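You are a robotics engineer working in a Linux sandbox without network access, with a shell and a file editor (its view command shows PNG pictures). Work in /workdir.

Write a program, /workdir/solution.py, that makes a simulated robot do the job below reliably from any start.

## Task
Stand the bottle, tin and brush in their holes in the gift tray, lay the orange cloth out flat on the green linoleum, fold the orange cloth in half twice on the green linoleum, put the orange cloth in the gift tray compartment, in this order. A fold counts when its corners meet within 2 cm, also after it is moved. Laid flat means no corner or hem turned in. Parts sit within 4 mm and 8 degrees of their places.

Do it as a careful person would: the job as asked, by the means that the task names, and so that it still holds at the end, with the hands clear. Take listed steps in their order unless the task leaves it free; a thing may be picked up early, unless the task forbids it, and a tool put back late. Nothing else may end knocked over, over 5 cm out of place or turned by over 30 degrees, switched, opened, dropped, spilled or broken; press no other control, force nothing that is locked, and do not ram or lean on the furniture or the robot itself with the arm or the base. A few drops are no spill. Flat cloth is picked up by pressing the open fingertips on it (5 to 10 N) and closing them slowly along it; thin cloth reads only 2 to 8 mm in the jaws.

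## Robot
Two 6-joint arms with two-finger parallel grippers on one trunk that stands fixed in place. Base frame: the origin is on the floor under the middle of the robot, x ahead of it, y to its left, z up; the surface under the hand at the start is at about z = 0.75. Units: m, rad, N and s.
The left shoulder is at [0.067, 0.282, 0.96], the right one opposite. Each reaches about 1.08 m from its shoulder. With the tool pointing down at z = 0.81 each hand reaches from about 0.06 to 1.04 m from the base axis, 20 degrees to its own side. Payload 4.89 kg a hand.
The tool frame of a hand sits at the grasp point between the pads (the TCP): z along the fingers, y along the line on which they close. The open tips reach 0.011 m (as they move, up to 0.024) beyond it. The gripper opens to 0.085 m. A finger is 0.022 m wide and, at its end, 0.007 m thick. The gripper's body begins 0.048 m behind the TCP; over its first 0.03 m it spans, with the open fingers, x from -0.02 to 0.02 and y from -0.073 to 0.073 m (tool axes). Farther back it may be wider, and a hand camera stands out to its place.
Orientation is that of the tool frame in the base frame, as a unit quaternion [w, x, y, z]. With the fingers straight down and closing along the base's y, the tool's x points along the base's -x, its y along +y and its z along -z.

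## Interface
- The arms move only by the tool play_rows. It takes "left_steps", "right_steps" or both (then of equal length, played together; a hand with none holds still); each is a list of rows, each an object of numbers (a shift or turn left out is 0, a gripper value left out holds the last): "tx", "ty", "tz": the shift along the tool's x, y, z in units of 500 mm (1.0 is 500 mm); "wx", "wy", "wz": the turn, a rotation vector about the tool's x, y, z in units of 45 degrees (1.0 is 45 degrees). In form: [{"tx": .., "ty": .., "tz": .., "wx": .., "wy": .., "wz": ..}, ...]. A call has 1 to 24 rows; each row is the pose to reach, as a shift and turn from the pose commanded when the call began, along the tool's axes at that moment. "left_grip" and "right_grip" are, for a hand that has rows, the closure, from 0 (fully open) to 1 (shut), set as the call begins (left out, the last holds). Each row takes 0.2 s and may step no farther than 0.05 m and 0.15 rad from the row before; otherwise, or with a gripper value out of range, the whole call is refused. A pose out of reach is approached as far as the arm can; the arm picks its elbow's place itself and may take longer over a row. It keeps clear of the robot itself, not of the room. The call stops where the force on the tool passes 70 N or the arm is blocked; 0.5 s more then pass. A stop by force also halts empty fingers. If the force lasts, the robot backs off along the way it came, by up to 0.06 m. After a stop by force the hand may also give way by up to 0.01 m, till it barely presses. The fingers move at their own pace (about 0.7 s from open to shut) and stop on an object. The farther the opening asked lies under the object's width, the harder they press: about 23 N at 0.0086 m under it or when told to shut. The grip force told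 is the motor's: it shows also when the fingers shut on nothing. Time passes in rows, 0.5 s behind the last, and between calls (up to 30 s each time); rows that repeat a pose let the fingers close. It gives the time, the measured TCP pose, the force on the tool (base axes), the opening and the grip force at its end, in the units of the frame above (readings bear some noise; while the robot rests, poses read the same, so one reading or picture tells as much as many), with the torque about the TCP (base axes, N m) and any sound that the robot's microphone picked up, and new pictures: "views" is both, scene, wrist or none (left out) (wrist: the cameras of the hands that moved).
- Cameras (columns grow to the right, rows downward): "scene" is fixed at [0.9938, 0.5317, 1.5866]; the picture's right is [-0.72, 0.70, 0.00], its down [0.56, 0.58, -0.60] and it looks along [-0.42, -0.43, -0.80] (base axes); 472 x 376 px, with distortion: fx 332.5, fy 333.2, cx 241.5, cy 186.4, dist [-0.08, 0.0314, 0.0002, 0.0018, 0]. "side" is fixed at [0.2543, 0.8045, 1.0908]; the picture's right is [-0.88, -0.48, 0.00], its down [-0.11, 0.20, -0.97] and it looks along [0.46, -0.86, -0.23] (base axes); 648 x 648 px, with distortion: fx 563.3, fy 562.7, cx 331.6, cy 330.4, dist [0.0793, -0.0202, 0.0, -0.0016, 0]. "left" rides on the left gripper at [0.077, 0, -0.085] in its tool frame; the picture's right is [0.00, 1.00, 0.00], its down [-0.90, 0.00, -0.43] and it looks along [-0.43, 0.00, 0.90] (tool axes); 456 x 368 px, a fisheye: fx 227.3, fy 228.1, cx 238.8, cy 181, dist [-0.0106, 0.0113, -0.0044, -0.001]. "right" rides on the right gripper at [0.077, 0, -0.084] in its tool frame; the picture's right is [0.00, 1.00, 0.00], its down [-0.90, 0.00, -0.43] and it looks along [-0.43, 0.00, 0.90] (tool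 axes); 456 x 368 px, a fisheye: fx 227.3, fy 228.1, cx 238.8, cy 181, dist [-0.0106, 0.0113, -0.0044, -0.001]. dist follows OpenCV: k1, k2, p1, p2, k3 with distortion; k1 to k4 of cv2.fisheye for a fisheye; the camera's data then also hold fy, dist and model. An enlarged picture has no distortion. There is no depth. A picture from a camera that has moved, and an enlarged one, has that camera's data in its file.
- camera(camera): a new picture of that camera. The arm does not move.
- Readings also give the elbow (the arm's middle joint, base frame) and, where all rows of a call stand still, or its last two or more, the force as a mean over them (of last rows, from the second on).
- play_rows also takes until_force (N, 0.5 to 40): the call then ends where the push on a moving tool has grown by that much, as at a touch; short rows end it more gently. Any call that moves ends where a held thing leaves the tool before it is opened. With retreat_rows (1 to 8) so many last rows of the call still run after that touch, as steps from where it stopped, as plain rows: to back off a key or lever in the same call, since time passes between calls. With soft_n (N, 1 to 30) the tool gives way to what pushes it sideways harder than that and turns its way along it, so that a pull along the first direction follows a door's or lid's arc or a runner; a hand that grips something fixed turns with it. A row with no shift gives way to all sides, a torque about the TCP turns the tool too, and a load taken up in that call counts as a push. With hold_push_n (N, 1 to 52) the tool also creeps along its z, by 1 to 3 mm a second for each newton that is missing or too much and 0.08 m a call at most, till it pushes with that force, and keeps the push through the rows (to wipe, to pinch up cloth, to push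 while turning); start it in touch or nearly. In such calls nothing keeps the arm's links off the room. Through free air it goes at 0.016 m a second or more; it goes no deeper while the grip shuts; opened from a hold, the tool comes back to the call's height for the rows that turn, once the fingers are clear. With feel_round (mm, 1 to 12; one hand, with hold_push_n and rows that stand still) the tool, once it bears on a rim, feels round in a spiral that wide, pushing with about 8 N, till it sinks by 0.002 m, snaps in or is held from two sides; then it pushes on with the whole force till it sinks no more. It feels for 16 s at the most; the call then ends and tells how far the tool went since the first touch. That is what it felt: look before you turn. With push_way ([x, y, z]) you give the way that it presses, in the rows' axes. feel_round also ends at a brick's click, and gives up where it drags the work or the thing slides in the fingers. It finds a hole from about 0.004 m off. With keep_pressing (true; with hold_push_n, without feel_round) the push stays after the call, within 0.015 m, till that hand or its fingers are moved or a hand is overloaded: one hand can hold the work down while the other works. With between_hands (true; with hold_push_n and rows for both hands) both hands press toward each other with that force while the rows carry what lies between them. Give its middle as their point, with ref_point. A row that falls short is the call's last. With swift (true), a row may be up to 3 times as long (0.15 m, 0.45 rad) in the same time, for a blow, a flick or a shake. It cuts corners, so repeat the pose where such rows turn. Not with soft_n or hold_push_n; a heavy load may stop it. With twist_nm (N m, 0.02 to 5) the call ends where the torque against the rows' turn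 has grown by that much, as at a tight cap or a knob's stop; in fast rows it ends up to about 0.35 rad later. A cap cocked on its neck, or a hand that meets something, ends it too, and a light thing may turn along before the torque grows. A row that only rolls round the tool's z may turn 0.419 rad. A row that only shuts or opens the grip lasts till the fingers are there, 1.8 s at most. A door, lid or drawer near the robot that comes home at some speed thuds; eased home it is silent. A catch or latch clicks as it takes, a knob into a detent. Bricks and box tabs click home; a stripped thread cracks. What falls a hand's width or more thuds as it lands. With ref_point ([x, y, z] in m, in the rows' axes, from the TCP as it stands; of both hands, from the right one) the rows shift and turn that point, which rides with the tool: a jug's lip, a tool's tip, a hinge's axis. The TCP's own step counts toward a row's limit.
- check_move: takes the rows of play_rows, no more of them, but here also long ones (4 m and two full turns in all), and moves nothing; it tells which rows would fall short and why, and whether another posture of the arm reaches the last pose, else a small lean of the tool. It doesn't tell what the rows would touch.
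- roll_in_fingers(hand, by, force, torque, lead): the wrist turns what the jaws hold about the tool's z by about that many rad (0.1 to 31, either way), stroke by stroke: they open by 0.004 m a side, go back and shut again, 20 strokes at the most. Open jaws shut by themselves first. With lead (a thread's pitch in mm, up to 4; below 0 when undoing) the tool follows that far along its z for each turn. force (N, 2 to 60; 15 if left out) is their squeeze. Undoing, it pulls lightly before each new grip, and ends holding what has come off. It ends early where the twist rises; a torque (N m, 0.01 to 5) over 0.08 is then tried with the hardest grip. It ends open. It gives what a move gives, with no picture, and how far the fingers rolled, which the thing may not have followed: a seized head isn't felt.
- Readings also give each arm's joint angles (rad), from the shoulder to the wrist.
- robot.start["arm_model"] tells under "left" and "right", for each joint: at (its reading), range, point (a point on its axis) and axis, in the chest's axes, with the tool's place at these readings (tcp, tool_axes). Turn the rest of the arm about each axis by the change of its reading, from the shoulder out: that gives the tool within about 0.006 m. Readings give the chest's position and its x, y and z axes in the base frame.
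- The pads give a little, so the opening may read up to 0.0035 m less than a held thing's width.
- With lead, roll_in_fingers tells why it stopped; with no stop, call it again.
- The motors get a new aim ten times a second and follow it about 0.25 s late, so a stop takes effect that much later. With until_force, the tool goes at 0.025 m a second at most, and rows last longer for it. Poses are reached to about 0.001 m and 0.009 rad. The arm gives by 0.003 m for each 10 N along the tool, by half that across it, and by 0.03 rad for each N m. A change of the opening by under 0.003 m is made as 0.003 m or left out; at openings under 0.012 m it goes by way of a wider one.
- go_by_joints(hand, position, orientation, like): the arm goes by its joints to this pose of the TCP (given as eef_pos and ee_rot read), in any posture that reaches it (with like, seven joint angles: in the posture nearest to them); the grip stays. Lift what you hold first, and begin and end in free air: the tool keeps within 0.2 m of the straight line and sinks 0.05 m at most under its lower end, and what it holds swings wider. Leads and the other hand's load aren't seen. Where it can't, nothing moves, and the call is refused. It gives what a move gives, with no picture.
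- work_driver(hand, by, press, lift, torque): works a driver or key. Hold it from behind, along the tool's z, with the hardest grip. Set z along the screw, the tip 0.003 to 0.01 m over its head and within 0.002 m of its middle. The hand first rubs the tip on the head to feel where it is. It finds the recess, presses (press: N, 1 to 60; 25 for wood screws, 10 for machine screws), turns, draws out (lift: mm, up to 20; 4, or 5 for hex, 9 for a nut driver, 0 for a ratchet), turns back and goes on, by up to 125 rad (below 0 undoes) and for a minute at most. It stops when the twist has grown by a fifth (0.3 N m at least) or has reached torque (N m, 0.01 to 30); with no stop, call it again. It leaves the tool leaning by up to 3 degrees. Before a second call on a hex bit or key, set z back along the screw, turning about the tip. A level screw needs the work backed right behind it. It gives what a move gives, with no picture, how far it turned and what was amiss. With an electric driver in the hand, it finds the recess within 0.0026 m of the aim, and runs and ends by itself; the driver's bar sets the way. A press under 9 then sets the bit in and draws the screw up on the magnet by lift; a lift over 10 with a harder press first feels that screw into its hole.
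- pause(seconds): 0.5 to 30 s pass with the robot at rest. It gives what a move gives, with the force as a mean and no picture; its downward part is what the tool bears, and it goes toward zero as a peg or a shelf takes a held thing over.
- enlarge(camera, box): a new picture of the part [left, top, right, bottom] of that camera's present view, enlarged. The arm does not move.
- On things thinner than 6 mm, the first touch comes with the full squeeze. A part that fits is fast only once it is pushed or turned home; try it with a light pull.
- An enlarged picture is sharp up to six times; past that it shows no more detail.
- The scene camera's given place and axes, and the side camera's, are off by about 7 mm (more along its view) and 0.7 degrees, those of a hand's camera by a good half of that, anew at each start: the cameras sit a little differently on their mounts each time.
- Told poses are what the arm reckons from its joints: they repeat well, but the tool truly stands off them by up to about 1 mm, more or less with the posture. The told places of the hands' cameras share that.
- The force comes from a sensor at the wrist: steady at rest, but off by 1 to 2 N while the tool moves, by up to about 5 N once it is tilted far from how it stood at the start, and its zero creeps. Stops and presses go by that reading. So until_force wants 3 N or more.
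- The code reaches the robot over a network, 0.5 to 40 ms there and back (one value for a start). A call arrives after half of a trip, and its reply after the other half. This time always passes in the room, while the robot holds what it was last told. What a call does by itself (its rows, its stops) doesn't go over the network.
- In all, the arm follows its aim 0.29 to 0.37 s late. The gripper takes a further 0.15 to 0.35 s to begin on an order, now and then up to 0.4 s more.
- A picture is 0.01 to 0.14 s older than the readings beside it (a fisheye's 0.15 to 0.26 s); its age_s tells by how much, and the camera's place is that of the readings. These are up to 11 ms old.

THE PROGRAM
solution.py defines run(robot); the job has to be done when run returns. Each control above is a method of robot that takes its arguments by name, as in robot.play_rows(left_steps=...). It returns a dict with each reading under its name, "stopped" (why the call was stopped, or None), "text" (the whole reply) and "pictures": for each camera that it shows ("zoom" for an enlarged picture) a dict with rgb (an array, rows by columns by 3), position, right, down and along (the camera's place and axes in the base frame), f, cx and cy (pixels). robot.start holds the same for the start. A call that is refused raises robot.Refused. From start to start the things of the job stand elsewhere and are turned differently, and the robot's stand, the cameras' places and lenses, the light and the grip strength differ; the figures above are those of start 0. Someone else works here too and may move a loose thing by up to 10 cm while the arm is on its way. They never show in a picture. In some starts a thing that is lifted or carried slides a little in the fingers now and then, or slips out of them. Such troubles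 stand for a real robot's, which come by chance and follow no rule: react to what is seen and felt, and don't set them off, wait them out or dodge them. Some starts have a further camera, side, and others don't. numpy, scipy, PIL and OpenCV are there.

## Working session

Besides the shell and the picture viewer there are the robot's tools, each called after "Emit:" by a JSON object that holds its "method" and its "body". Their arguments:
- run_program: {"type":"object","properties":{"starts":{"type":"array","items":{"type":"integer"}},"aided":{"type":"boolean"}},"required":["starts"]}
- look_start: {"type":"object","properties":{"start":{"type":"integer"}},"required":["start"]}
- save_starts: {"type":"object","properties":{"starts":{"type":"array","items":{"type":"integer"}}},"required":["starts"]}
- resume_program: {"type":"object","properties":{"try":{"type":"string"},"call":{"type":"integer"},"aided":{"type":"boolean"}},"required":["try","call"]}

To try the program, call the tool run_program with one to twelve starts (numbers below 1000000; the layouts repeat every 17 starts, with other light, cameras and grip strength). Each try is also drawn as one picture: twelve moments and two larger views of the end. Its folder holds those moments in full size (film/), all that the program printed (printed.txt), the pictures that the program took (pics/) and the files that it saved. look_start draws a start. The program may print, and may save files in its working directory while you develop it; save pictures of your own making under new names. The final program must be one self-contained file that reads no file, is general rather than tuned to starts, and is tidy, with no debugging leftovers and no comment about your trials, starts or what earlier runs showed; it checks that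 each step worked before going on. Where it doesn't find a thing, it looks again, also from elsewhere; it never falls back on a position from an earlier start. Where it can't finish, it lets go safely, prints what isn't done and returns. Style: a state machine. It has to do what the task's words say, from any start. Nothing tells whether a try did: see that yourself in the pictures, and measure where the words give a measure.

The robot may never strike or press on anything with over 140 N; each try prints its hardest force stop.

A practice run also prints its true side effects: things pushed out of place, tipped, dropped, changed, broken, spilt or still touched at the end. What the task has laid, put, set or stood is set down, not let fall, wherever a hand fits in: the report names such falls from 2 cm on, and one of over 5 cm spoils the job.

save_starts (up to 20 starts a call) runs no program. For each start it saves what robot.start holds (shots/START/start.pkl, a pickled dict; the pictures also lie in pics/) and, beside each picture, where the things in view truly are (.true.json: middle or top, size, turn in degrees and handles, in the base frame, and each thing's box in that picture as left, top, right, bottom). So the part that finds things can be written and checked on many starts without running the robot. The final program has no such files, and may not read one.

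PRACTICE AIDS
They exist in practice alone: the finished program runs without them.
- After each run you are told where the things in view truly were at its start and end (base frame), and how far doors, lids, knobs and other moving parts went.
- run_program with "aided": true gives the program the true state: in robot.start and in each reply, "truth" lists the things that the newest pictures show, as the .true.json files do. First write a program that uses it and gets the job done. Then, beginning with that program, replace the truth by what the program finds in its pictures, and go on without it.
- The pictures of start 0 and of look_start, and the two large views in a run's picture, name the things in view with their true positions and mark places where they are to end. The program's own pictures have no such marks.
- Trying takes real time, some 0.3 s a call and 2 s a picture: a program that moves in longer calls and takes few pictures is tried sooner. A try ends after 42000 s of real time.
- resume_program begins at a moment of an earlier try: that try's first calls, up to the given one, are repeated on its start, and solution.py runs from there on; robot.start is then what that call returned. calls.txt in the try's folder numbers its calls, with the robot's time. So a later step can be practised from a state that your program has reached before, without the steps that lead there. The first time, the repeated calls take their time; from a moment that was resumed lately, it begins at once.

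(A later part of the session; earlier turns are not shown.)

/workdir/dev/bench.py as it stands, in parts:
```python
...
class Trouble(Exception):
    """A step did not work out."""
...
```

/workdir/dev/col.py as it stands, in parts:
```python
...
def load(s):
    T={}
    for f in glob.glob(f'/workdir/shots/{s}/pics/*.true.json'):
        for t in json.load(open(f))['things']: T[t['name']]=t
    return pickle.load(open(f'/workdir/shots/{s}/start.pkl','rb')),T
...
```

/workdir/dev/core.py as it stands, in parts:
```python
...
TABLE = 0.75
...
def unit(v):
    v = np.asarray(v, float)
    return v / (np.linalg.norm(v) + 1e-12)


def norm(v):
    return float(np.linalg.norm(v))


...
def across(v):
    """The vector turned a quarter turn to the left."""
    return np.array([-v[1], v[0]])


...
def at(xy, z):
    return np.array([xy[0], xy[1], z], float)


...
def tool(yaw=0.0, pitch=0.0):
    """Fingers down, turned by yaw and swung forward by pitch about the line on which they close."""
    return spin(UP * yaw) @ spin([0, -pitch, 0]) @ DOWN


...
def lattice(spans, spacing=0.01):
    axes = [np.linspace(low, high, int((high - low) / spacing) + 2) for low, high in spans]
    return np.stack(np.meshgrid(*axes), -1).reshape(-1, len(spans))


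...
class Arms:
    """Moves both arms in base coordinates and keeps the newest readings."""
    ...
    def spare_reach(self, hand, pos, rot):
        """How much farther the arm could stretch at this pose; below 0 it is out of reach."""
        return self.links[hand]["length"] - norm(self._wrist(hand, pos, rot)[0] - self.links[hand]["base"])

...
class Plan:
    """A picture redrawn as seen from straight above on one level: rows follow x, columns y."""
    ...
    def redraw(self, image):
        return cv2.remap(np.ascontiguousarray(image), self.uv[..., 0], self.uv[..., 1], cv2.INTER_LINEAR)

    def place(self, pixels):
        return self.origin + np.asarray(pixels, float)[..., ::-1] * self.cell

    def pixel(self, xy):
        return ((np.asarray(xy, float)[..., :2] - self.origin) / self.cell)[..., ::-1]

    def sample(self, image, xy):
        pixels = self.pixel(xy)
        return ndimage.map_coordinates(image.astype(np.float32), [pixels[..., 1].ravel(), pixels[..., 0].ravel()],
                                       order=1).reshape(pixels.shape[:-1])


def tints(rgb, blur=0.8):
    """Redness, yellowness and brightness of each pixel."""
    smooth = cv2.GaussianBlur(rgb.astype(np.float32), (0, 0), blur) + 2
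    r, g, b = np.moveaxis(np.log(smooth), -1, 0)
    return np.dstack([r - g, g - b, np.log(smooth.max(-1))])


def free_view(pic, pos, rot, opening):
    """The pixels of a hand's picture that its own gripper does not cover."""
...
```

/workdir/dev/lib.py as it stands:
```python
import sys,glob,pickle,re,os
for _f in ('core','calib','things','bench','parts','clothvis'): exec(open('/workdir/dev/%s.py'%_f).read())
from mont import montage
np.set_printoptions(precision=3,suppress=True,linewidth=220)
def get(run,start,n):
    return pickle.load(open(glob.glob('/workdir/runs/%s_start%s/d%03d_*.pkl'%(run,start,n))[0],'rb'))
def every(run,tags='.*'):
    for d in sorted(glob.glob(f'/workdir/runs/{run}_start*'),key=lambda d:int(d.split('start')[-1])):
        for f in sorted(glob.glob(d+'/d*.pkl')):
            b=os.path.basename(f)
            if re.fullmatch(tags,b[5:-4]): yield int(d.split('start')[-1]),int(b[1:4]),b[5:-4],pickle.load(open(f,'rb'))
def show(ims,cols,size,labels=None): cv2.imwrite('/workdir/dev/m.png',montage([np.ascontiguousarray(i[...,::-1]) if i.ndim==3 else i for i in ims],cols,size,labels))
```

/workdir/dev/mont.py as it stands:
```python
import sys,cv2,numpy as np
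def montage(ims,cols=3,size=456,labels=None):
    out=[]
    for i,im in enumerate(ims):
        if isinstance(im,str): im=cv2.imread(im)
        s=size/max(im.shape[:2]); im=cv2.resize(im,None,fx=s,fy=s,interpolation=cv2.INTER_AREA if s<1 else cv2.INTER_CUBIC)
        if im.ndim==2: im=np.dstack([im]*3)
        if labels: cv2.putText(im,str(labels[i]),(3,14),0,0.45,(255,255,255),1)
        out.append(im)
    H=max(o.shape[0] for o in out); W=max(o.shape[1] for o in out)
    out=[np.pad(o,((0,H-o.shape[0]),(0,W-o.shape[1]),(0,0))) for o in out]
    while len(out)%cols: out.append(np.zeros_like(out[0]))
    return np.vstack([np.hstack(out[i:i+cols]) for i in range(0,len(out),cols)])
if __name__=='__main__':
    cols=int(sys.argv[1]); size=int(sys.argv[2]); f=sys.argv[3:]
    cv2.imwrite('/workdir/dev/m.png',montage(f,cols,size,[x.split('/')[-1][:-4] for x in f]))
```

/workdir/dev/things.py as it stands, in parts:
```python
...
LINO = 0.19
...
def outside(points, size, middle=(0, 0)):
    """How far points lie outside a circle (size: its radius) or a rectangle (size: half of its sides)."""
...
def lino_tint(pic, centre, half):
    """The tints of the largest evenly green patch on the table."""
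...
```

```bash
cd /workdir; cat dev/see.py; cat dev/r1.py; cat runs/008_start4/log.txt | cut -c1-260 | head -60; for i in 0 1 2 3 4 5 6 7 8 9 10 11; do echo $i $(cat runs/007_start$i/printed.txt | head -3 | cut -c1-250); done; cat shots/0/pics/000_scene.true.json | python3 -c "
import json,sys
d=json.load(sys.stdin)
for t in (d if isinstance(d,list) else d.get('things',d)):
    if 'cloth' in t['name'] or 'compartment' in t['name'] or 'lino' in t['name']: print(t)"
```

```text
import sys,glob,pickle,re
exec(open('/workdir/dev/core.py').read()+open('/workdir/dev/clothvis.py').read())
from mont import montage
def files(run,tags,starts=None):
    out=[]
    for d in sorted(glob.glob(f'/workdir/runs/{run}_start*'),key=lambda d:int(d.split('start')[-1])):
        k=d.split('start')[-1]
        if starts and k not in starts: continue
        for f in sorted(glob.glob(d+'/d*.pkl')):
            if re.fullmatch(tags,f.split('/')[-1][5:-4]): out.append((k,f))
    return out
def draw(f):
    d=pickle.load(open(f,'rb')); pic=d['pic']
    t=[x for x in d.get('truth') or [] if x['name']=='orange cloth']
    if 'c' in d:
        P=Plan(pic,d['c'],d['half'],0.752); im=P.rgb[:,:,::-1].copy(); px=P.pixel
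    else:
        im=pic['rgb'][:,:,::-1].copy(); px=lambda p:project(pic,p)
        if t:
            u=px(np.array(t[0]['centre'])); r=int(0.2*pic['f']/norm(pic['position']-t[0]['centre'])); o=np.maximum(u.astype(int)-r,0)
            sub=im[o[1]:o[1]+2*r,o[0]:o[0]+2*r]
            if sub.size: im=sub.copy(); px=lambda p:project(pic,p)-o
    if t:
        for i,k in enumerate(t[0]['own_corners']):
            u=tuple(px(np.array(k)).round().astype(int)); cv2.circle(im,u,2,(255,0,0),-1); cv2.putText(im,str(i),u,0,.45,(255,255,255))
    return im
if __name__=='__main__':
    F=files(sys.argv[1],sys.argv[2],sys.argv[5].split(',') if len(sys.argv)>5 else None)
    cv2.imwrite('/workdir/dev/m.png',montage([draw(f) for k,f in F],int(sys.argv[4]),int(sys.argv[3]),[k+':'+f.split('/')[-1][1:-4] for k,f in F]))
    def gap(s,h,tag):
        r=s.A.call('enlarge',camera=h,box=[179,170,299,270]); keep(tag,pic=r['pictures']['zoom'])
    def release(s,jobs,w,f):
        A=s.A; hs=list(jobs); now=0.003
        if f: A.grip(hs,None,2,hold_push_n=f)
        for ww in (w/2,w):
            a={h+'_steps':A._rows(h,[(A.pos(h)+at(jobs[h][1],0)*(now-ww)/2,A.rot(h))]*2) for h in hs}
            A.call('play_rows',**a,**A._grips(hs,ww),**(dict(hold_push_n=f) if f else {})); now=ww
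    def run(s):
        A=s.A; s.res=[]
        P,m,L,C=s.look('left',[0.71,0.09],0.18,'flat')
        for aL,aR,f in((0.014,0.022,0),(0.018,0.030,4)):
            ctr=s.oc[:,:2].mean(0); jobs={}
            for h,i,a in(('left',3,aL),('right',0,aR)):
                jobs[h]=s.corner_job(s.corner(C,i,ctr-s.oc[i,:2]),h,'diag',a)
            s.pinch(jobs,'T',0.045)
            for h in HANDS: s.gap(h,'gap'+h)
            p={h:A.pos(h) for h in HANDS}
            A.go({h:(p[h]+UP*0.06+[-0.03,0,0],None) for h in HANDS})
            for h in HANDS: s.gap(h,'gapup'+h)
            A.go({h:(p[h]-UP*0.009+[0.005,0,0],None) for h in HANDS},step=0.02)
            s.release(jobs,0.045,f)
            A.go({h:(A.pos(h)+UP*0.06,None) for h in HANDS})
            for h in HANDS: s.zoom(h,jobs[h][0],0.05,'after'+h)
            A.go(dict(left=s.view('left',[0.72,0.12]),right=(np.array([0.65,-0.2,1.0]),tool())),opening=0.085)
            P,m,L,C=s.look('left',[0.71,0.09],0.18,'flat')
def run(robot):
    robot.start.setdefault('pictures',{})
    import pickle as pk
    E=Exp(robot)
    try: E.run()
    except Exception as e:
        import traceback; print(traceback.format_exc())
    print(' '.join(E.res))
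flat 92.3 [[0.847, -0.037, 0.752], [0.583, -0.023, 0.751], [0.585, 0.199, 0.751], [0.813, 0.231, 0.751]] 0.88 0.776 area 0.067459
  plan left [0.819 0.237] yaw -0.7579025615789878 pitch 0 0.13992027310633626
  plan right [ 0.847 -0.037] yaw 0.837908151054811 pitch 0 0.04481329742145501
  press 97.5 [(array([0.819, 0.236, 0.751]), array([-0.9,  0.2,  4.3])), (array([ 0.848, -0.038,  0.752]), array([-0.6, -0.6,  5. ]))] None
  close 98.6 [(array([0.815, 0.232, 0.751]), array([0. , 0.8, 6. ]), 0.03, 0.6), (array([ 0.843, -0.033,  0.752]), array([-0.1, -0.9,  7.4]), 0.03, 0.6)] None
  close 100.8 [(array([0.81 , 0.226, 0.751]), array([ 0.2, -0.5,  7.5]), 0.0152, 0.0), (array([ 0.837, -0.027,  0.751]), array([ 0. , -1.3,  7.8]), 0.0149, 0.1)] None
  close 102.6 [(array([0.805, 0.221, 0.751]), array([1.2, 0.2, 7.4]), 0.0, 18.5), (array([ 0.832, -0.022,  0.752]), array([ 0.9, -0.8,  6.9]), 0.0016, 25.7)] None
T pinched [(0.0, 18.9), (0.0016, 25.9)]
flat 112.5 [[0.847, -0.033, 0.756], [0.586, -0.03, 0.751], [0.584, 0.198, 0.751], [0.829, 0.228, 0.751]] 0.92 0.769 area 0.069872
  plan left [0.832 0.231] yaw -0.787761489028294 pitch 0 0.12549421700346663
  plan right [ 0.841 -0.028] yaw 0.8749625610986875 pitch 0 0.04626393813051344
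  press 119.2 [(array([0.833, 0.231, 0.751]), array([-0.4,  0.2,  4.3])), (array([ 0.841, -0.027,  0.752]), array([-0.6, -0.6,  6.1]))] None
  close 121.0 [(array([0.828, 0.225, 0.751]), array([ 0.8, -0.2,  6. ]), 0.0304, 0.1), (array([ 0.835, -0.022,  0.752]), array([ 0.4, -0.1,  6.8]), 0.03, 0.0)] None
  close 122.8 [(array([0.823, 0.221, 0.751]), array([0.9, 0.3, 7.1]), 0.0149, 0.1), (array([ 0.829, -0.016,  0.752]), array([-1. , -0.3,  9.2]), 0.014, 0.6)] None
  close 124.6 [(array([0.817, 0.215, 0.751]), array([0.5, 0.1, 7.1]), 0.0024, 3.7), (array([ 0.824, -0.013,  0.751]), array([ 0.5, -0.4,  6.5]), 0.0016, 25.6)] None
T pinched [(0.0024, 3.6), (0.0016, 25.8)]
flat 137.2 [[0.846, -0.029, 0.756], [0.586, -0.03, 0.751], [0.583, 0.197, 0.751], [0.83, 0.223, 0.751]] 0.94 0.77 area 0.071548
0 C2:2.4 P:2.4 C3:3.6 open0.91 diag/0.8 F1:2.7,7.2 err [[0.043, -0.021, 0.004], [-0.011, 0.057, 0.0]] F2:0.0
1 C2:1.9 P:3.5 C3:2.7 open0.79
2 C2:3.3 P:4.0 C3:2.4 open0.48
3 C2:2.3 P:2.0 C3:2.3 open0.80 re:2.7,3.1 open0.80 re:2.3,3.5 open0.81
4 C2:0.0 C2:2.4 P:2.4 C3:2.7 open0.88 hem/0.8 F1:2.0,2.0 err [[0.006, -0.025, 0.015], [0.006, 0.034, 0.024]] F2:3.2 spread 0.057 mid carry:7.2 spread 0.042
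5 C2:2.8 P:2.8 C3:2.8 open0.45 re:2.5,7.6 open0.38 re:10.1,3.9 open0.31
6 C2:2.1 P:2.3 C3:2.7 open0.84 re:2.7,2.1 open0.56 re:2.3,2.7 open0.71 re:3.6,2.1
7 C2:2.5 P:2.7 C3:2.5 open0.78
8 C2:3.1 P:3.1 C3:2.7 open0.41
9 C2:2.8 P:2.8 C3:2.3 open0.83 re:2.3,3.7 open0.84
10 C2:0.0 C2:0.7 P:2.7 C3:4.1 open0.30
11 C2:3.6 P:2.4 C3:2.8 open0.74 re:2.4,8.0 open0.81 re:2.0,1.6 open0.75 re:2.4,3.2
{'name': 'orange cloth', 'centre': [0.762, 0.362, 0.767], 'corners': [[0.776, 0.478, 0.751], [0.663, 0.327, 0.769], [0.694, 0.284, 0.758], [0.84, 0.43, 0.761]], 'top_z': 0.817, 'own_corners': [[0.705, 0.289, 0.751], [0.757, 0.349, 0.751], [0.776, 0.478, 0.751], [0.785, 0.302, 0.76]], 'lies_open': 0.21, 'box': [234, 252, 290, 339]}
{'name': 'green linoleum', 'top': [0.74, 0.12, 0.75], 'size': [0.38, 0.38], 'yaw': -90.0}
{'name': 'gift tray compartment', 'top': [0.836, -0.062, 0.755], 'size': [0.19, 0.19], 'yaw': -56.0}
```

```bash
cd /workdir; export PYTHONPATH=$PYTHONPATH:/workdir/dev:/workdir; python3 dev/see.py 007 'wedge|flat|fold1|fold2|done' 300 6 2>&1 | tail -3
```

```text
(no output)
```

View /workdir/dev/m.png

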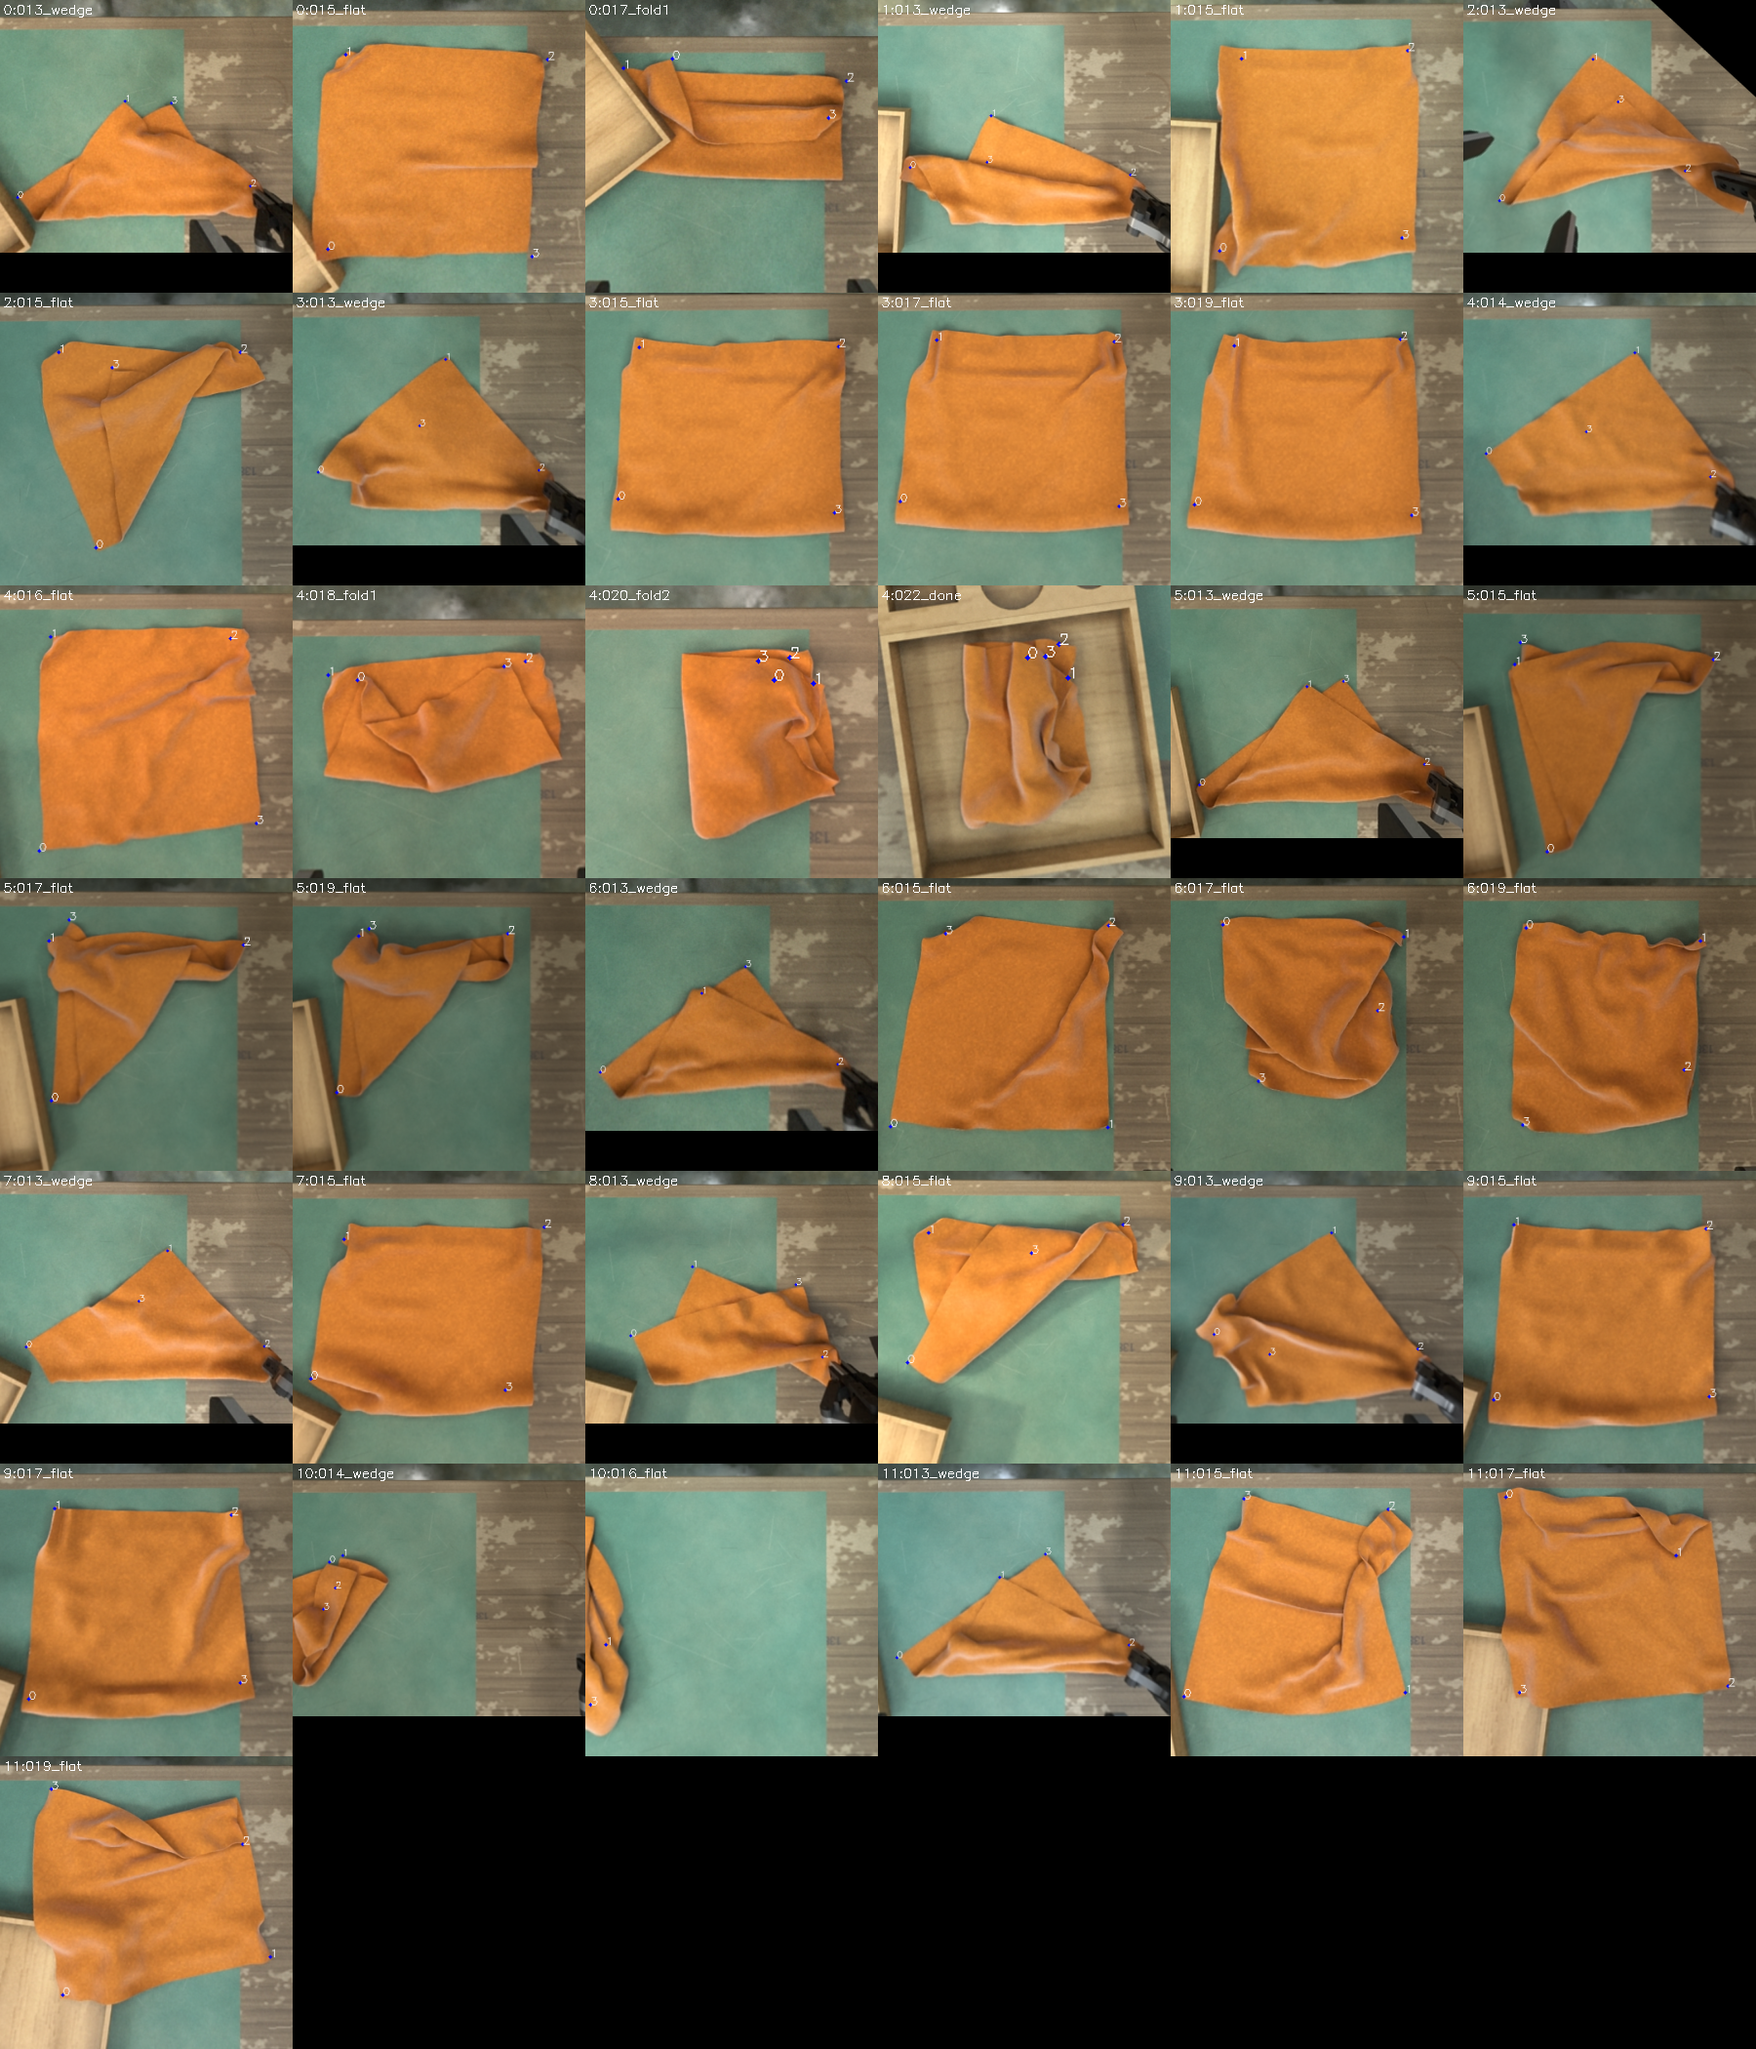

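```bash
cd /workdir; export PYTHONPATH=$PYTHONPATH:/workdir/dev:/workdir; cat dev/col.py | head -12; cat > /tmp/q1.py <<'E'
from lib import *
from col import load
class R: pass
for k in range(17):
    s,T=load(k); r=R(); r.start=s; A=Arms(r)
    l=np.array(T['green linoleum']['top'][:2]); t=T['oak gift tray']; c=T.get('orange cloth'); comp=T['gift tray compartment']
    out=[]
    for oy in(0.04,0,-0.04):
        ctr=l+(-0.036,oy)
        out.append([round(A.spare_reach(h,at(ctr+(0.122,sg*0.126),0.80),tool(-sg*np.pi/2)),3) for h,sg in(('left',1),('right',-1))])
    print(k,l,'tray',np.array(t['centre'][:2])-l,t['yaw'],'comp',(np.array(comp['top'][:2])-t['centre'][:2]),'cloth',np.array(c['centre'][:2])-l,out,A.links['right']['base'][:2])
E
python3 /tmp/q1.py
```

```text
import pickle,json,glob,numpy as np,cv2
from base import *
np.set_printoptions(precision=2,suppress=True,linewidth=220)
def load(s):
    T={}
    for f in glob.glob(f'/workdir/shots/{s}/pics/*.true.json'):
        for t in json.load(open(f))['things']: T[t['name']]=t
    return pickle.load(open(f'/workdir/shots/{s}/start.pkl','rb')),T
if __name__=='__main__':
  for s in range(0,17,2):
    st,T=load(s)
    for c in('scene','left','right'):
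0 [0.74 0.12] tray [ 0.07 -0.2 ] -56.0 comp [0.03 0.02] cloth [0.02 0.24] [[0.146, 0.032], [0.138, 0.052], [0.128, 0.071]] [ 0.06 -0.42]
1 [0.74 0.02] tray [ 0.03 -0.18] -3.0 comp [0.   0.03] cloth [0.01 0.27] [[0.123, 0.079], [0.11, 0.095], [0.095, 0.11]] [ 0.06 -0.42]
2 [0.79 0.07] tray [ 0.04 -0.3 ] -84.0 comp [0.03 0.  ] cloth [-0.01  0.34] [[0.087, 0.012], [0.077, 0.029], [0.065, 0.045]] [ 0.06 -0.42]
3 [0.74 0.12] tray [ 0.09 -0.28] 76.0 comp [-0.03  0.01] cloth [0.03 0.25] [[0.146, 0.032], [0.138, 0.052], [0.128, 0.071]] [ 0.06 -0.42]
4 [0.74 0.02] tray [ 0.14 -0.21] -82.0 comp [0.03 0.  ] cloth [0.02 0.25] [[0.123, 0.079], [0.11, 0.095], [0.095, 0.11]] [ 0.06 -0.42]
5 [0.74 0.12] tray [ 0.05 -0.19] 11.0 comp [-0.01  0.03] cloth [0.05 0.27] [[0.146, 0.033], [0.138, 0.052], [0.128, 0.071]] [ 0.06 -0.42]
6 [0.74 0.12] tray [ 0.14 -0.24] -87.0 comp [0.03 0.  ] cloth [-0.01  0.24] [[0.146, 0.032], [0.138, 0.052], [0.128, 0.071]] [ 0.06 -0.42]
7 [0.74 0.12] tray [ 0.11 -0.21] -27.0 comp [0.02 0.03] cloth [-0.03  0.29] [[0.146, 0.033], [0.138, 0.052], [0.128, 0.071]] [ 0.06 -0.42]
8 [0.74 0.02] tray [ 0.15 -0.17] -15.0 comp [0.01 0.03] cloth [0.04 0.29] [[0.122, 0.079], [0.11, 0.095], [0.095, 0.11]] [ 0.06 -0.42]
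9 [0.74 0.02] tray [ 0.14 -0.22] -110.0 comp [ 0.03 -0.01] cloth [0.06 0.27] [[0.123, 0.079], [0.11, 0.095], [0.095, 0.11]] [ 0.06 -0.42]
10 [0.74 0.02] tray [ 0.19 -0.29] 85.0 comp [-0.03  0.  ] cloth [-0.02  0.35] [[0.123, 0.079], [0.11, 0.096], [0.096, 0.11]] [ 0.06 -0.42]
11 [0.74 0.02] tray [ 0.08 -0.23] 11.0 comp [-0.01  0.03] cloth [-0.06  0.29] [[0.123, 0.079], [0.11, 0.095], [0.095, 0.11]] [ 0.06 -0.42]
12 [0.79 0.07] tray [ 0.08 -0.21] -101.0 comp [ 0.03 -0.01] cloth [0.05 0.3 ] [[0.087, 0.012], [0.077, 0.029], [0.065, 0.045]] [ 0.06 -0.42]
13 [0.74 0.07] tray [ 0.05 -0.31] -91.0 comp [ 0.03 -0.  ] cloth [-0.06  0.29] [[0.136, 0.057], [0.125, 0.075], [0.113, 0.091]] [ 0.06 -0.42]
14 [ 0.74 -0.08] tray [ 0.05 -0.26] -106.0 comp [ 0.03 -0.01] cloth [-0.01  0.29] [[0.088, 0.116], [0.071, 0.128], [0.052, 0.138]] [ 0.06 -0.42]
15 [0.79 0.02] tray [ 0.1  -0.18] -60.0 comp [0.03 0.02] cloth [-0.02  0.27] [[0.074, 0.033], [0.062, 0.049], [0.049, 0.062]] [ 0.06 -0.42]
16 [ 0.74 -0.08] tray [ 0.14 -0.22] -119.0 comp [ 0.03 -0.02] cloth [-0.02  0.28] [[0.087, 0.116], [0.071, 0.128], [0.052, 0.138]] [ 0.06 -0.42]
```

```bash
cd /workdir; export PYTHONPATH=$PYTHONPATH:/workdir/dev:/workdir; python3 dev/see.py 007 'heap|kite|tip' 250 8 2>&1 | tail -3
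```

```text
(no output)
```

View /workdir/dev/m.png

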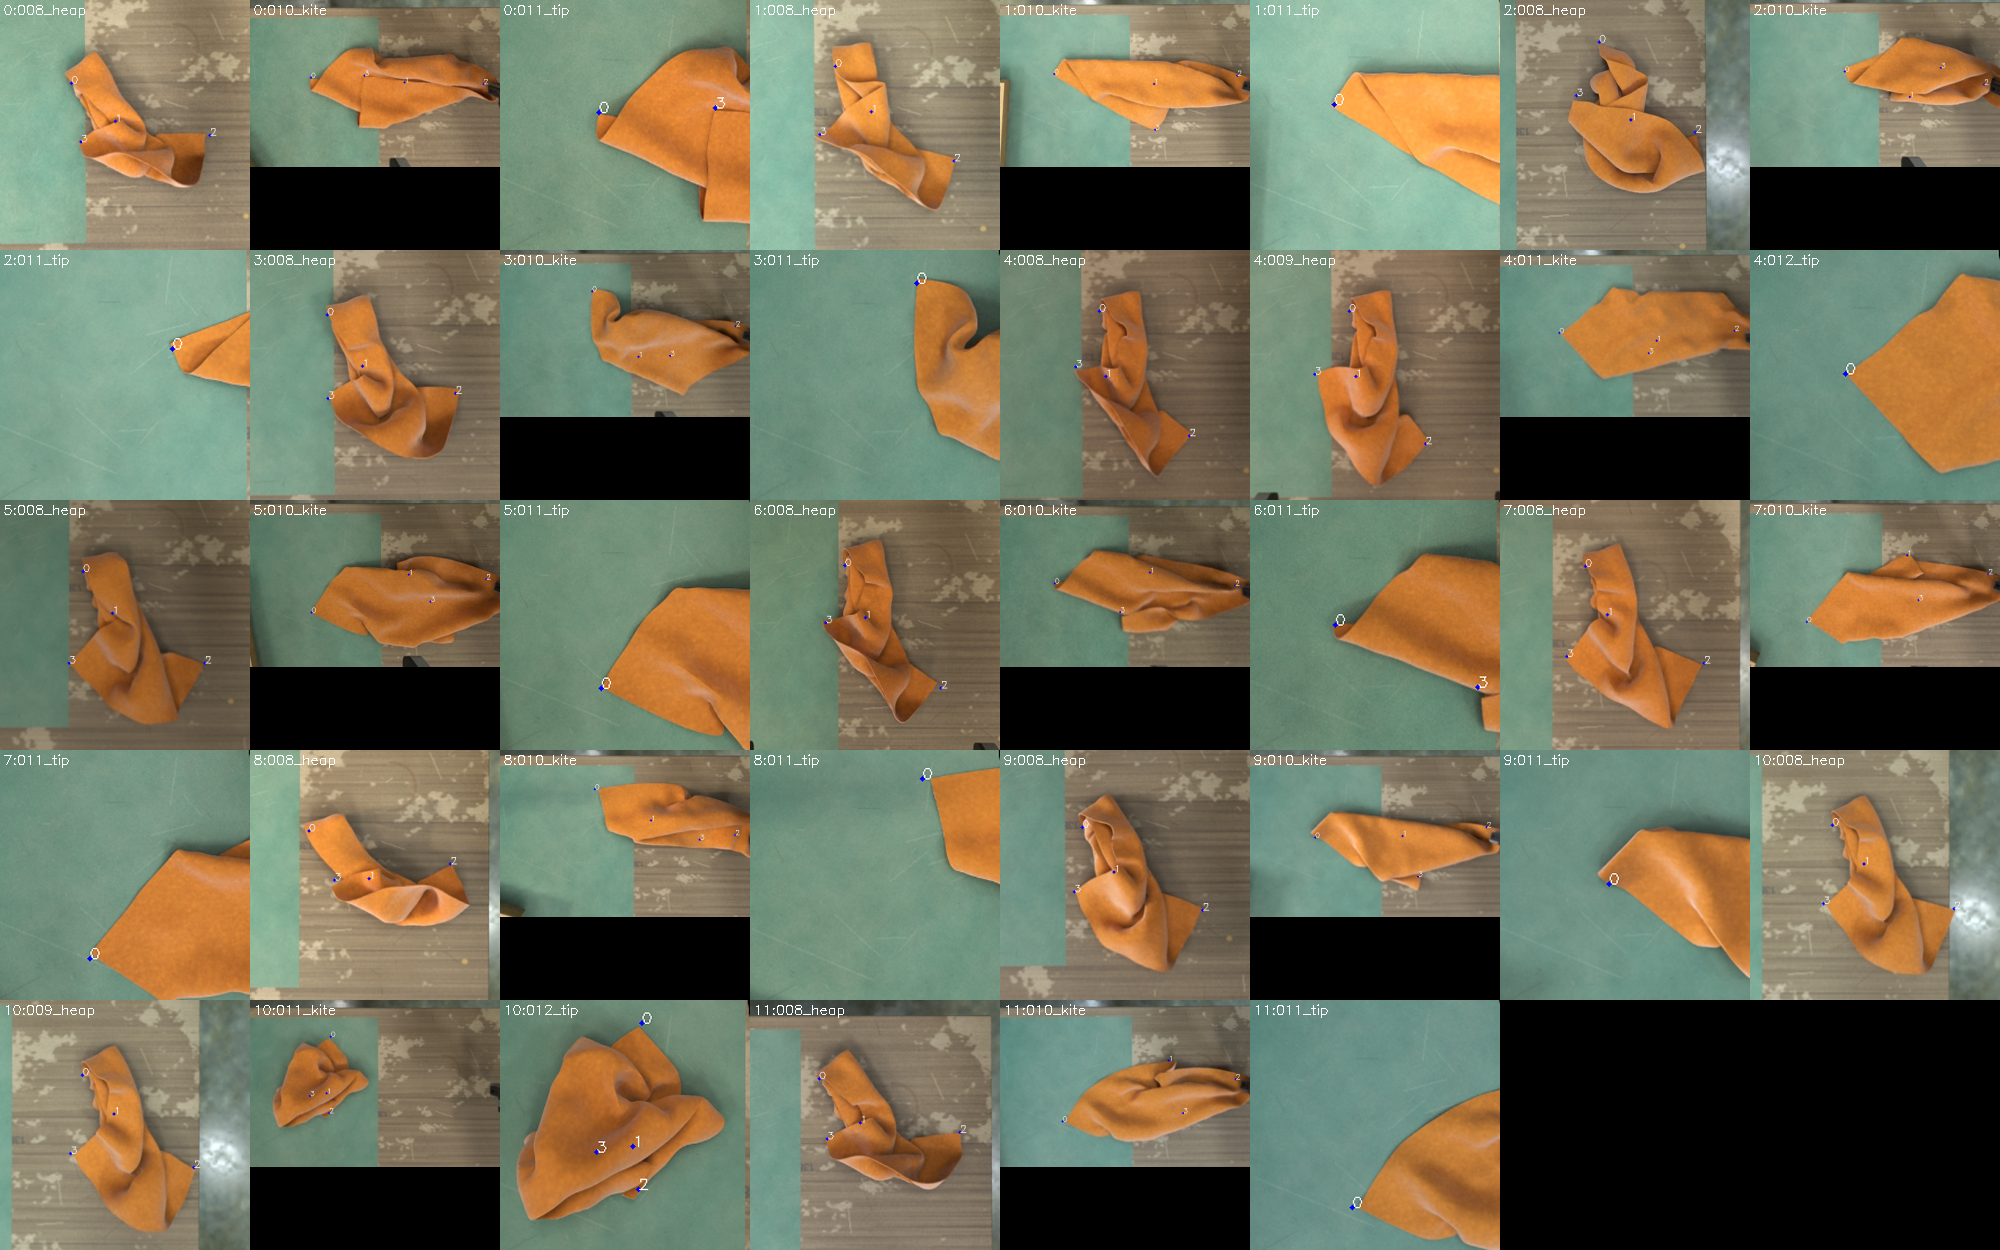

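```bash
cd /workdir; export PYTHONPATH=$PYTHONPATH:/workdir/dev:/workdir; cat > dev/clothvis.py <<'E'


# ---------------------------------------------------------------- seeing the cloth

CLOTH = 0.28


def fit_line(points):
    middle = points.mean(0)
    direction = np.linalg.svd(points - middle, full_matrices=False)[2][0]
    return middle, direction * np.sign(direction @ (points[-1] - points[0]))


def cloth_mask(plan, pic, lino):
    """The largest orange patch of a plan."""
    red, yellow, bright = np.moveaxis(plan.redraw(tints(pic["rgb"])) - pic["lino"], -1, 0)
    warmth, on_lino = red + yellow, outside(plan.xy, (LINO, LINO), lino) < -0.004
    green = ndimage.maximum_filter(warmth < 0.25, int(0.008 / plan.cell) + 1) & on_lino
    warm = (warmth > np.where(green, 0.62, 0.88)) & (yellow > 0.15) & plan.seen
    labels, count = ndimage.label(ndimage.binary_opening(warm))
    orange = ndimage.sum((red > 0.62) & (yellow > 0.45) & (bright > -0.35), labels, np.arange(count + 1))
    orange[0] = 0
    return ndimage.binary_fill_holes(labels == np.argmax(orange)) & (orange.max() * plan.cell ** 2 > 0.002)


class Corner:
    """A place where the cloth's outline turns sharply; its hems are the two ways along the outline."""

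    def __init__(self, sheet, index):
        self.index, runs = index, [sheet.straight_run(index, sense) for sense in (1, -1)]
        (a, u), (b, v) = [fit_line(sheet.stretch(index, sense * 3, sense * min(run, 34))) for sense, run in zip((1, -1), runs)]
        tip = a + u * np.linalg.lstsq(np.c_[u, -v], b - a, rcond=None)[0][0]
        self.blunt = float(np.linalg.norm(sheet.line - tip, axis=1).min())
        self.xy = tip if self.blunt < 0.004 else sheet.line[index]
        self.hems, self.inward, self.run = (u, v), unit(u + v), min(runs) / 1000
        self.angle = float(np.arccos(np.clip(u @ v, -1, 1)))
        patch = self.xy + lattice([(0.003, 0.03)] * 2, 0.002) @ np.array([u, v])
        self.shading = float(np.std(sheet.plan.sample(sheet.bright, patch)))
        self.flaw = (abs(self.angle - np.pi / 2) / 0.25 + max(0, self.blunt - 0.001) / 0.002
                     + self.shading / 0.08 + max(0, 0.05 - self.run) / 0.02)


class Sheet:
    """The cloth as a picture shows it: its outline in steps of a millimetre, with the cloth on its left."""

    def __init__(self, pic, centre, half, lino, z=TABLE + 0.002):
        self.plan = plan = Plan(pic, centre, half, z)
        self.mask = cloth_mask(plan, pic, lino)
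        self.area = float(self.mask.sum()) * plan.cell ** 2
        if not self.area:
            raise Trouble("the cloth is not in the picture")
        self.bright = plan.redraw(tints(pic["rgb"], 1.5)[..., 2])
        border = max(cv2.findContours(self.mask.astype(np.uint8), cv2.RETR_EXTERNAL, cv2.CHAIN_APPROX_NONE)[0], key=len)
        line = ndimage.gaussian_filter1d(plan.place(border[:, 0]), 1.0, axis=0, mode="wrap")
        if np.sum(line[:, 0] * np.roll(line[:, 1], -1) - line[:, 1] * np.roll(line[:, 0], -1)) < 0:
            line = line[::-1]
        line = np.vstack([line, line[:1]])
        run = np.r_[0, np.cumsum(np.linalg.norm(np.diff(line, axis=0), axis=1))]
        self.line = np.stack([np.interp(np.arange(0, run[-1], 0.001), run, line[:, k]) for k in (0, 1)], -1)
        self.middle = plan.xy[self.mask].mean(0)
        self.hidden = plan.sample(ndimage.minimum_filter(plan.seen, 9, mode="constant"), self.line) < 0.5
        ahead, behind = np.roll(self.line, -12, 0) - self.line, self.line - np.roll(self.line, 12, 0)
        turn = np.arctan2(behind[:, 0] * ahead[:, 1] - behind[:, 1] * ahead[:, 0], np.sum(ahead * behind, 1))
        sharp = (turn > 0.6) & (turn == ndimage.maximum_filter1d(turn, 21, mode="wrap")) & ~self.hidden
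        self.corners = [Corner(self, int(i)) for i in np.flatnonzero(sharp)]

    def stretch(self, index, first, last):
        """A piece of the outline, counted from index."""
        return self.line[(index + np.arange(first, last, np.sign(last - first))) % len(self.line)]

    def straight_run(self, index, sense):
        """For how many millimetres from index on the outline stays near a straight chord."""
        best = 8
        for count in range(12, min(300, len(self.line) // 2), 4):
            part = self.stretch(index, 3 * sense, count * sense)
            if np.abs((part - part[0]) @ across(unit(part[-1] - part[0]))).max() > 0.002 + count * 2.7e-5:
                break
            best = count
        return best
E
cat > /tmp/q2.py <<'E'
from lib import *
from col import load
import sys
ims=[];lab=[]
LI={k:np.array(load(k)[1]['green linoleum']['top'][:2]) for k in range(17)}
tint={}
for s,n,tag,d in every('007','flat|kite'):
    tint[s,d['hand']]=lino_tint(d['pic'],LI[s]+(-0.1,-0.1) if tag=='kite' else LI[s],0.18)
for s,n,tag,d in every('007',sys.argv[1]):
    pic=dict(d['pic'],lino=tint[s,d['hand']]); pic['free']=free_view(pic,d['pos'],d['rot'],0.085)
    try: S=Sheet(pic,d['c'],d['half'],LI[s])
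    except Trouble as e: print(s,n,e); continue
    oc=np.array([t for t in d['truth'] if t['name']=='orange cloth'][0]['own_corners'])
    im=S.plan.rgb.copy()
    for p in S.plan.pixel(S.line).round().astype(int): im[p[1],p[0]]=255
    o=[]
    for c in sorted(S.corners,key=lambda c:c.flaw)[:4]:
        e=np.linalg.norm(oc[:,:2]-c.xy,axis=1); u=tuple(S.plan.pixel(c.xy).astype(int))
        cv2.putText(im,'%.1f'%c.flaw,u,0,0.5,(0,0,255) if e.min()<0.012 else (0,0,0),2)
        o.append('%s%.1f(a%d b%.1f s%.2f r%d)'%('T' if e.min()<0.012 else 'f',c.flaw,np.degrees(c.angle),c.blunt*1000,c.shading,c.run*1000))
    print(s,n,'%.3f'%(S.area/CLOTH**2),*o[:3]); ims.append(im); lab.append(f'{s}:{n}')
show(ims,7,285,lab)
E
python3 /tmp/q2.py 'heap|wedge'
```

```text
0 8 0.192 T1.5(a89 b1.1 s0.11 r68) f2.0(a85 b3.3 s0.04 r52) f2.3(a82 b2.4 s0.03 r36)
0 13 0.495 T2.0(a98 b2.6 s0.04 r48) T2.2(a94 b2.2 s0.05 r36) T2.2(a89 b2.4 s0.09 r44)
1 8 0.205 f0.8(a90 b1.5 s0.04 r52) T0.9(a89 b1.8 s0.04 r64) f1.4(a89 b2.8 s0.05 r52)
1 13 0.463 T1.3(a93 b2.5 s0.02 r80) f4.0(a72 b1.9 s0.05 r16) f5.8(a132 b1.5 s0.04 r8)
2 8 0.246 f1.3(a92 b1.5 s0.06 r48) T2.1(a97 b1.4 s0.02 r28) T3.1(a93 b0.8 s0.09 r16)
2 13 0.502 T1.2(a99 b1.6 s0.02 r140) f3.1(a95 b1.5 s0.08 r20) f4.8(a126 b1.3 s0.05 r20)
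3 8 0.258 T1.2(a85 b2.0 s0.03 r64) T1.2(a82 b0.6 s0.06 r60) f2.1(a89 b3.6 s0.06 r60)
3 13 0.619 T1.5(a97 b2.2 s0.03 r248) T2.3(a81 b3.0 s0.05 r56) f2.4(a98 b0.6 s0.08 r32)
4 8 0.197 T0.8(a87 b1.8 s0.02 r64) f1.6(a99 b1.4 s0.05 r48) f2.2(a68 b1.7 s0.03 r52)
4 9 0.254 f1.6(a98 b1.7 s0.05 r48) T1.8(a103 b2.1 s0.03 r52) T1.9(a95 b2.1 s0.02 r36)
4 14 0.682 T1.2(a90 b2.8 s0.03 r256) T1.4(a89 b2.5 s0.05 r56) f5.0(a133 b0.2 s0.04 r20)
5 8 0.268 T1.1(a85 b2.0 s0.02 r52) T1.6(a96 b2.8 s0.02 r52) f2.4(a83 b2.7 s0.08 r48)
5 13 0.514 T1.8(a93 b2.4 s0.03 r40) T2.7(a101 b1.6 s0.04 r28) f3.9(a88 b1.0 s0.20 r24)
6 8 0.199 T0.4(a90 b1.3 s0.02 r52) f2.9(a81 b4.1 s0.06 r56) f3.4(a70 b1.6 s0.08 r36)
6 13 0.502 T1.4(a90 b2.4 s0.05 r52) T2.0(a98 b2.9 s0.03 r64) f4.2(a125 b1.0 s0.09 r40)
7 8 0.259 T0.6(a88 b1.4 s0.02 r76) f1.1(a88 b2.1 s0.04 r56) f1.3(a76 b1.1 s0.02 r48)
7 13 0.550 T1.3(a98 b2.0 s0.02 r152) T1.6(a85 b2.5 s0.04 r72) f2.1(a113 b0.8 s0.04 r68)
8 8 0.177 T1.4(a89 b1.6 s0.08 r60) f2.1(a101 b2.2 s0.06 r56) T2.3(a79 b3.5 s0.03 r52)
8 13 0.439 T1.1(a90 b2.6 s0.03 r92) T1.2(a88 b2.3 s0.04 r72) f3.2(a115 b1.3 s0.10 r72)
9 8 0.265 T0.5(a90 b1.6 s0.02 r64) T2.4(a104 b1.8 s0.04 r40) f3.2(a85 b2.9 s0.13 r44)
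9 13 0.684 T1.2(a96 b1.9 s0.02 r168) f2.8(a93 b3.1 s0.08 r40) f3.1(a106 b0.6 s0.07 r28)
10 8 0.265 T0.5(a90 b1.7 s0.01 r64) f1.0(a89 b1.4 s0.02 r40) T1.7(a102 b1.3 s0.01 r40)
10 9 0.267 T1.4(a101 b1.6 s0.01 r48) T1.5(a104 b1.5 s0.02 r60) f1.7(a87 b2.9 s0.05 r52)
10 14 0.214 f3.6(a94 b3.6 s0.14 r44) T4.4(a108 b1.2 s0.10 r16) f6.5(a134 b1.6 s0.17 r28)
11 8 0.208 f2.6(a82 b3.3 s0.07 r56) T2.7(a88 b1.1 s0.14 r36) T3.7(a96 b2.4 s0.12 r28)
11 13 0.452 T1.6(a95 b2.5 s0.03 r72) T2.3(a89 b2.0 s0.09 r36) f4.7(a121 b0.8 s0.14 r36)
```

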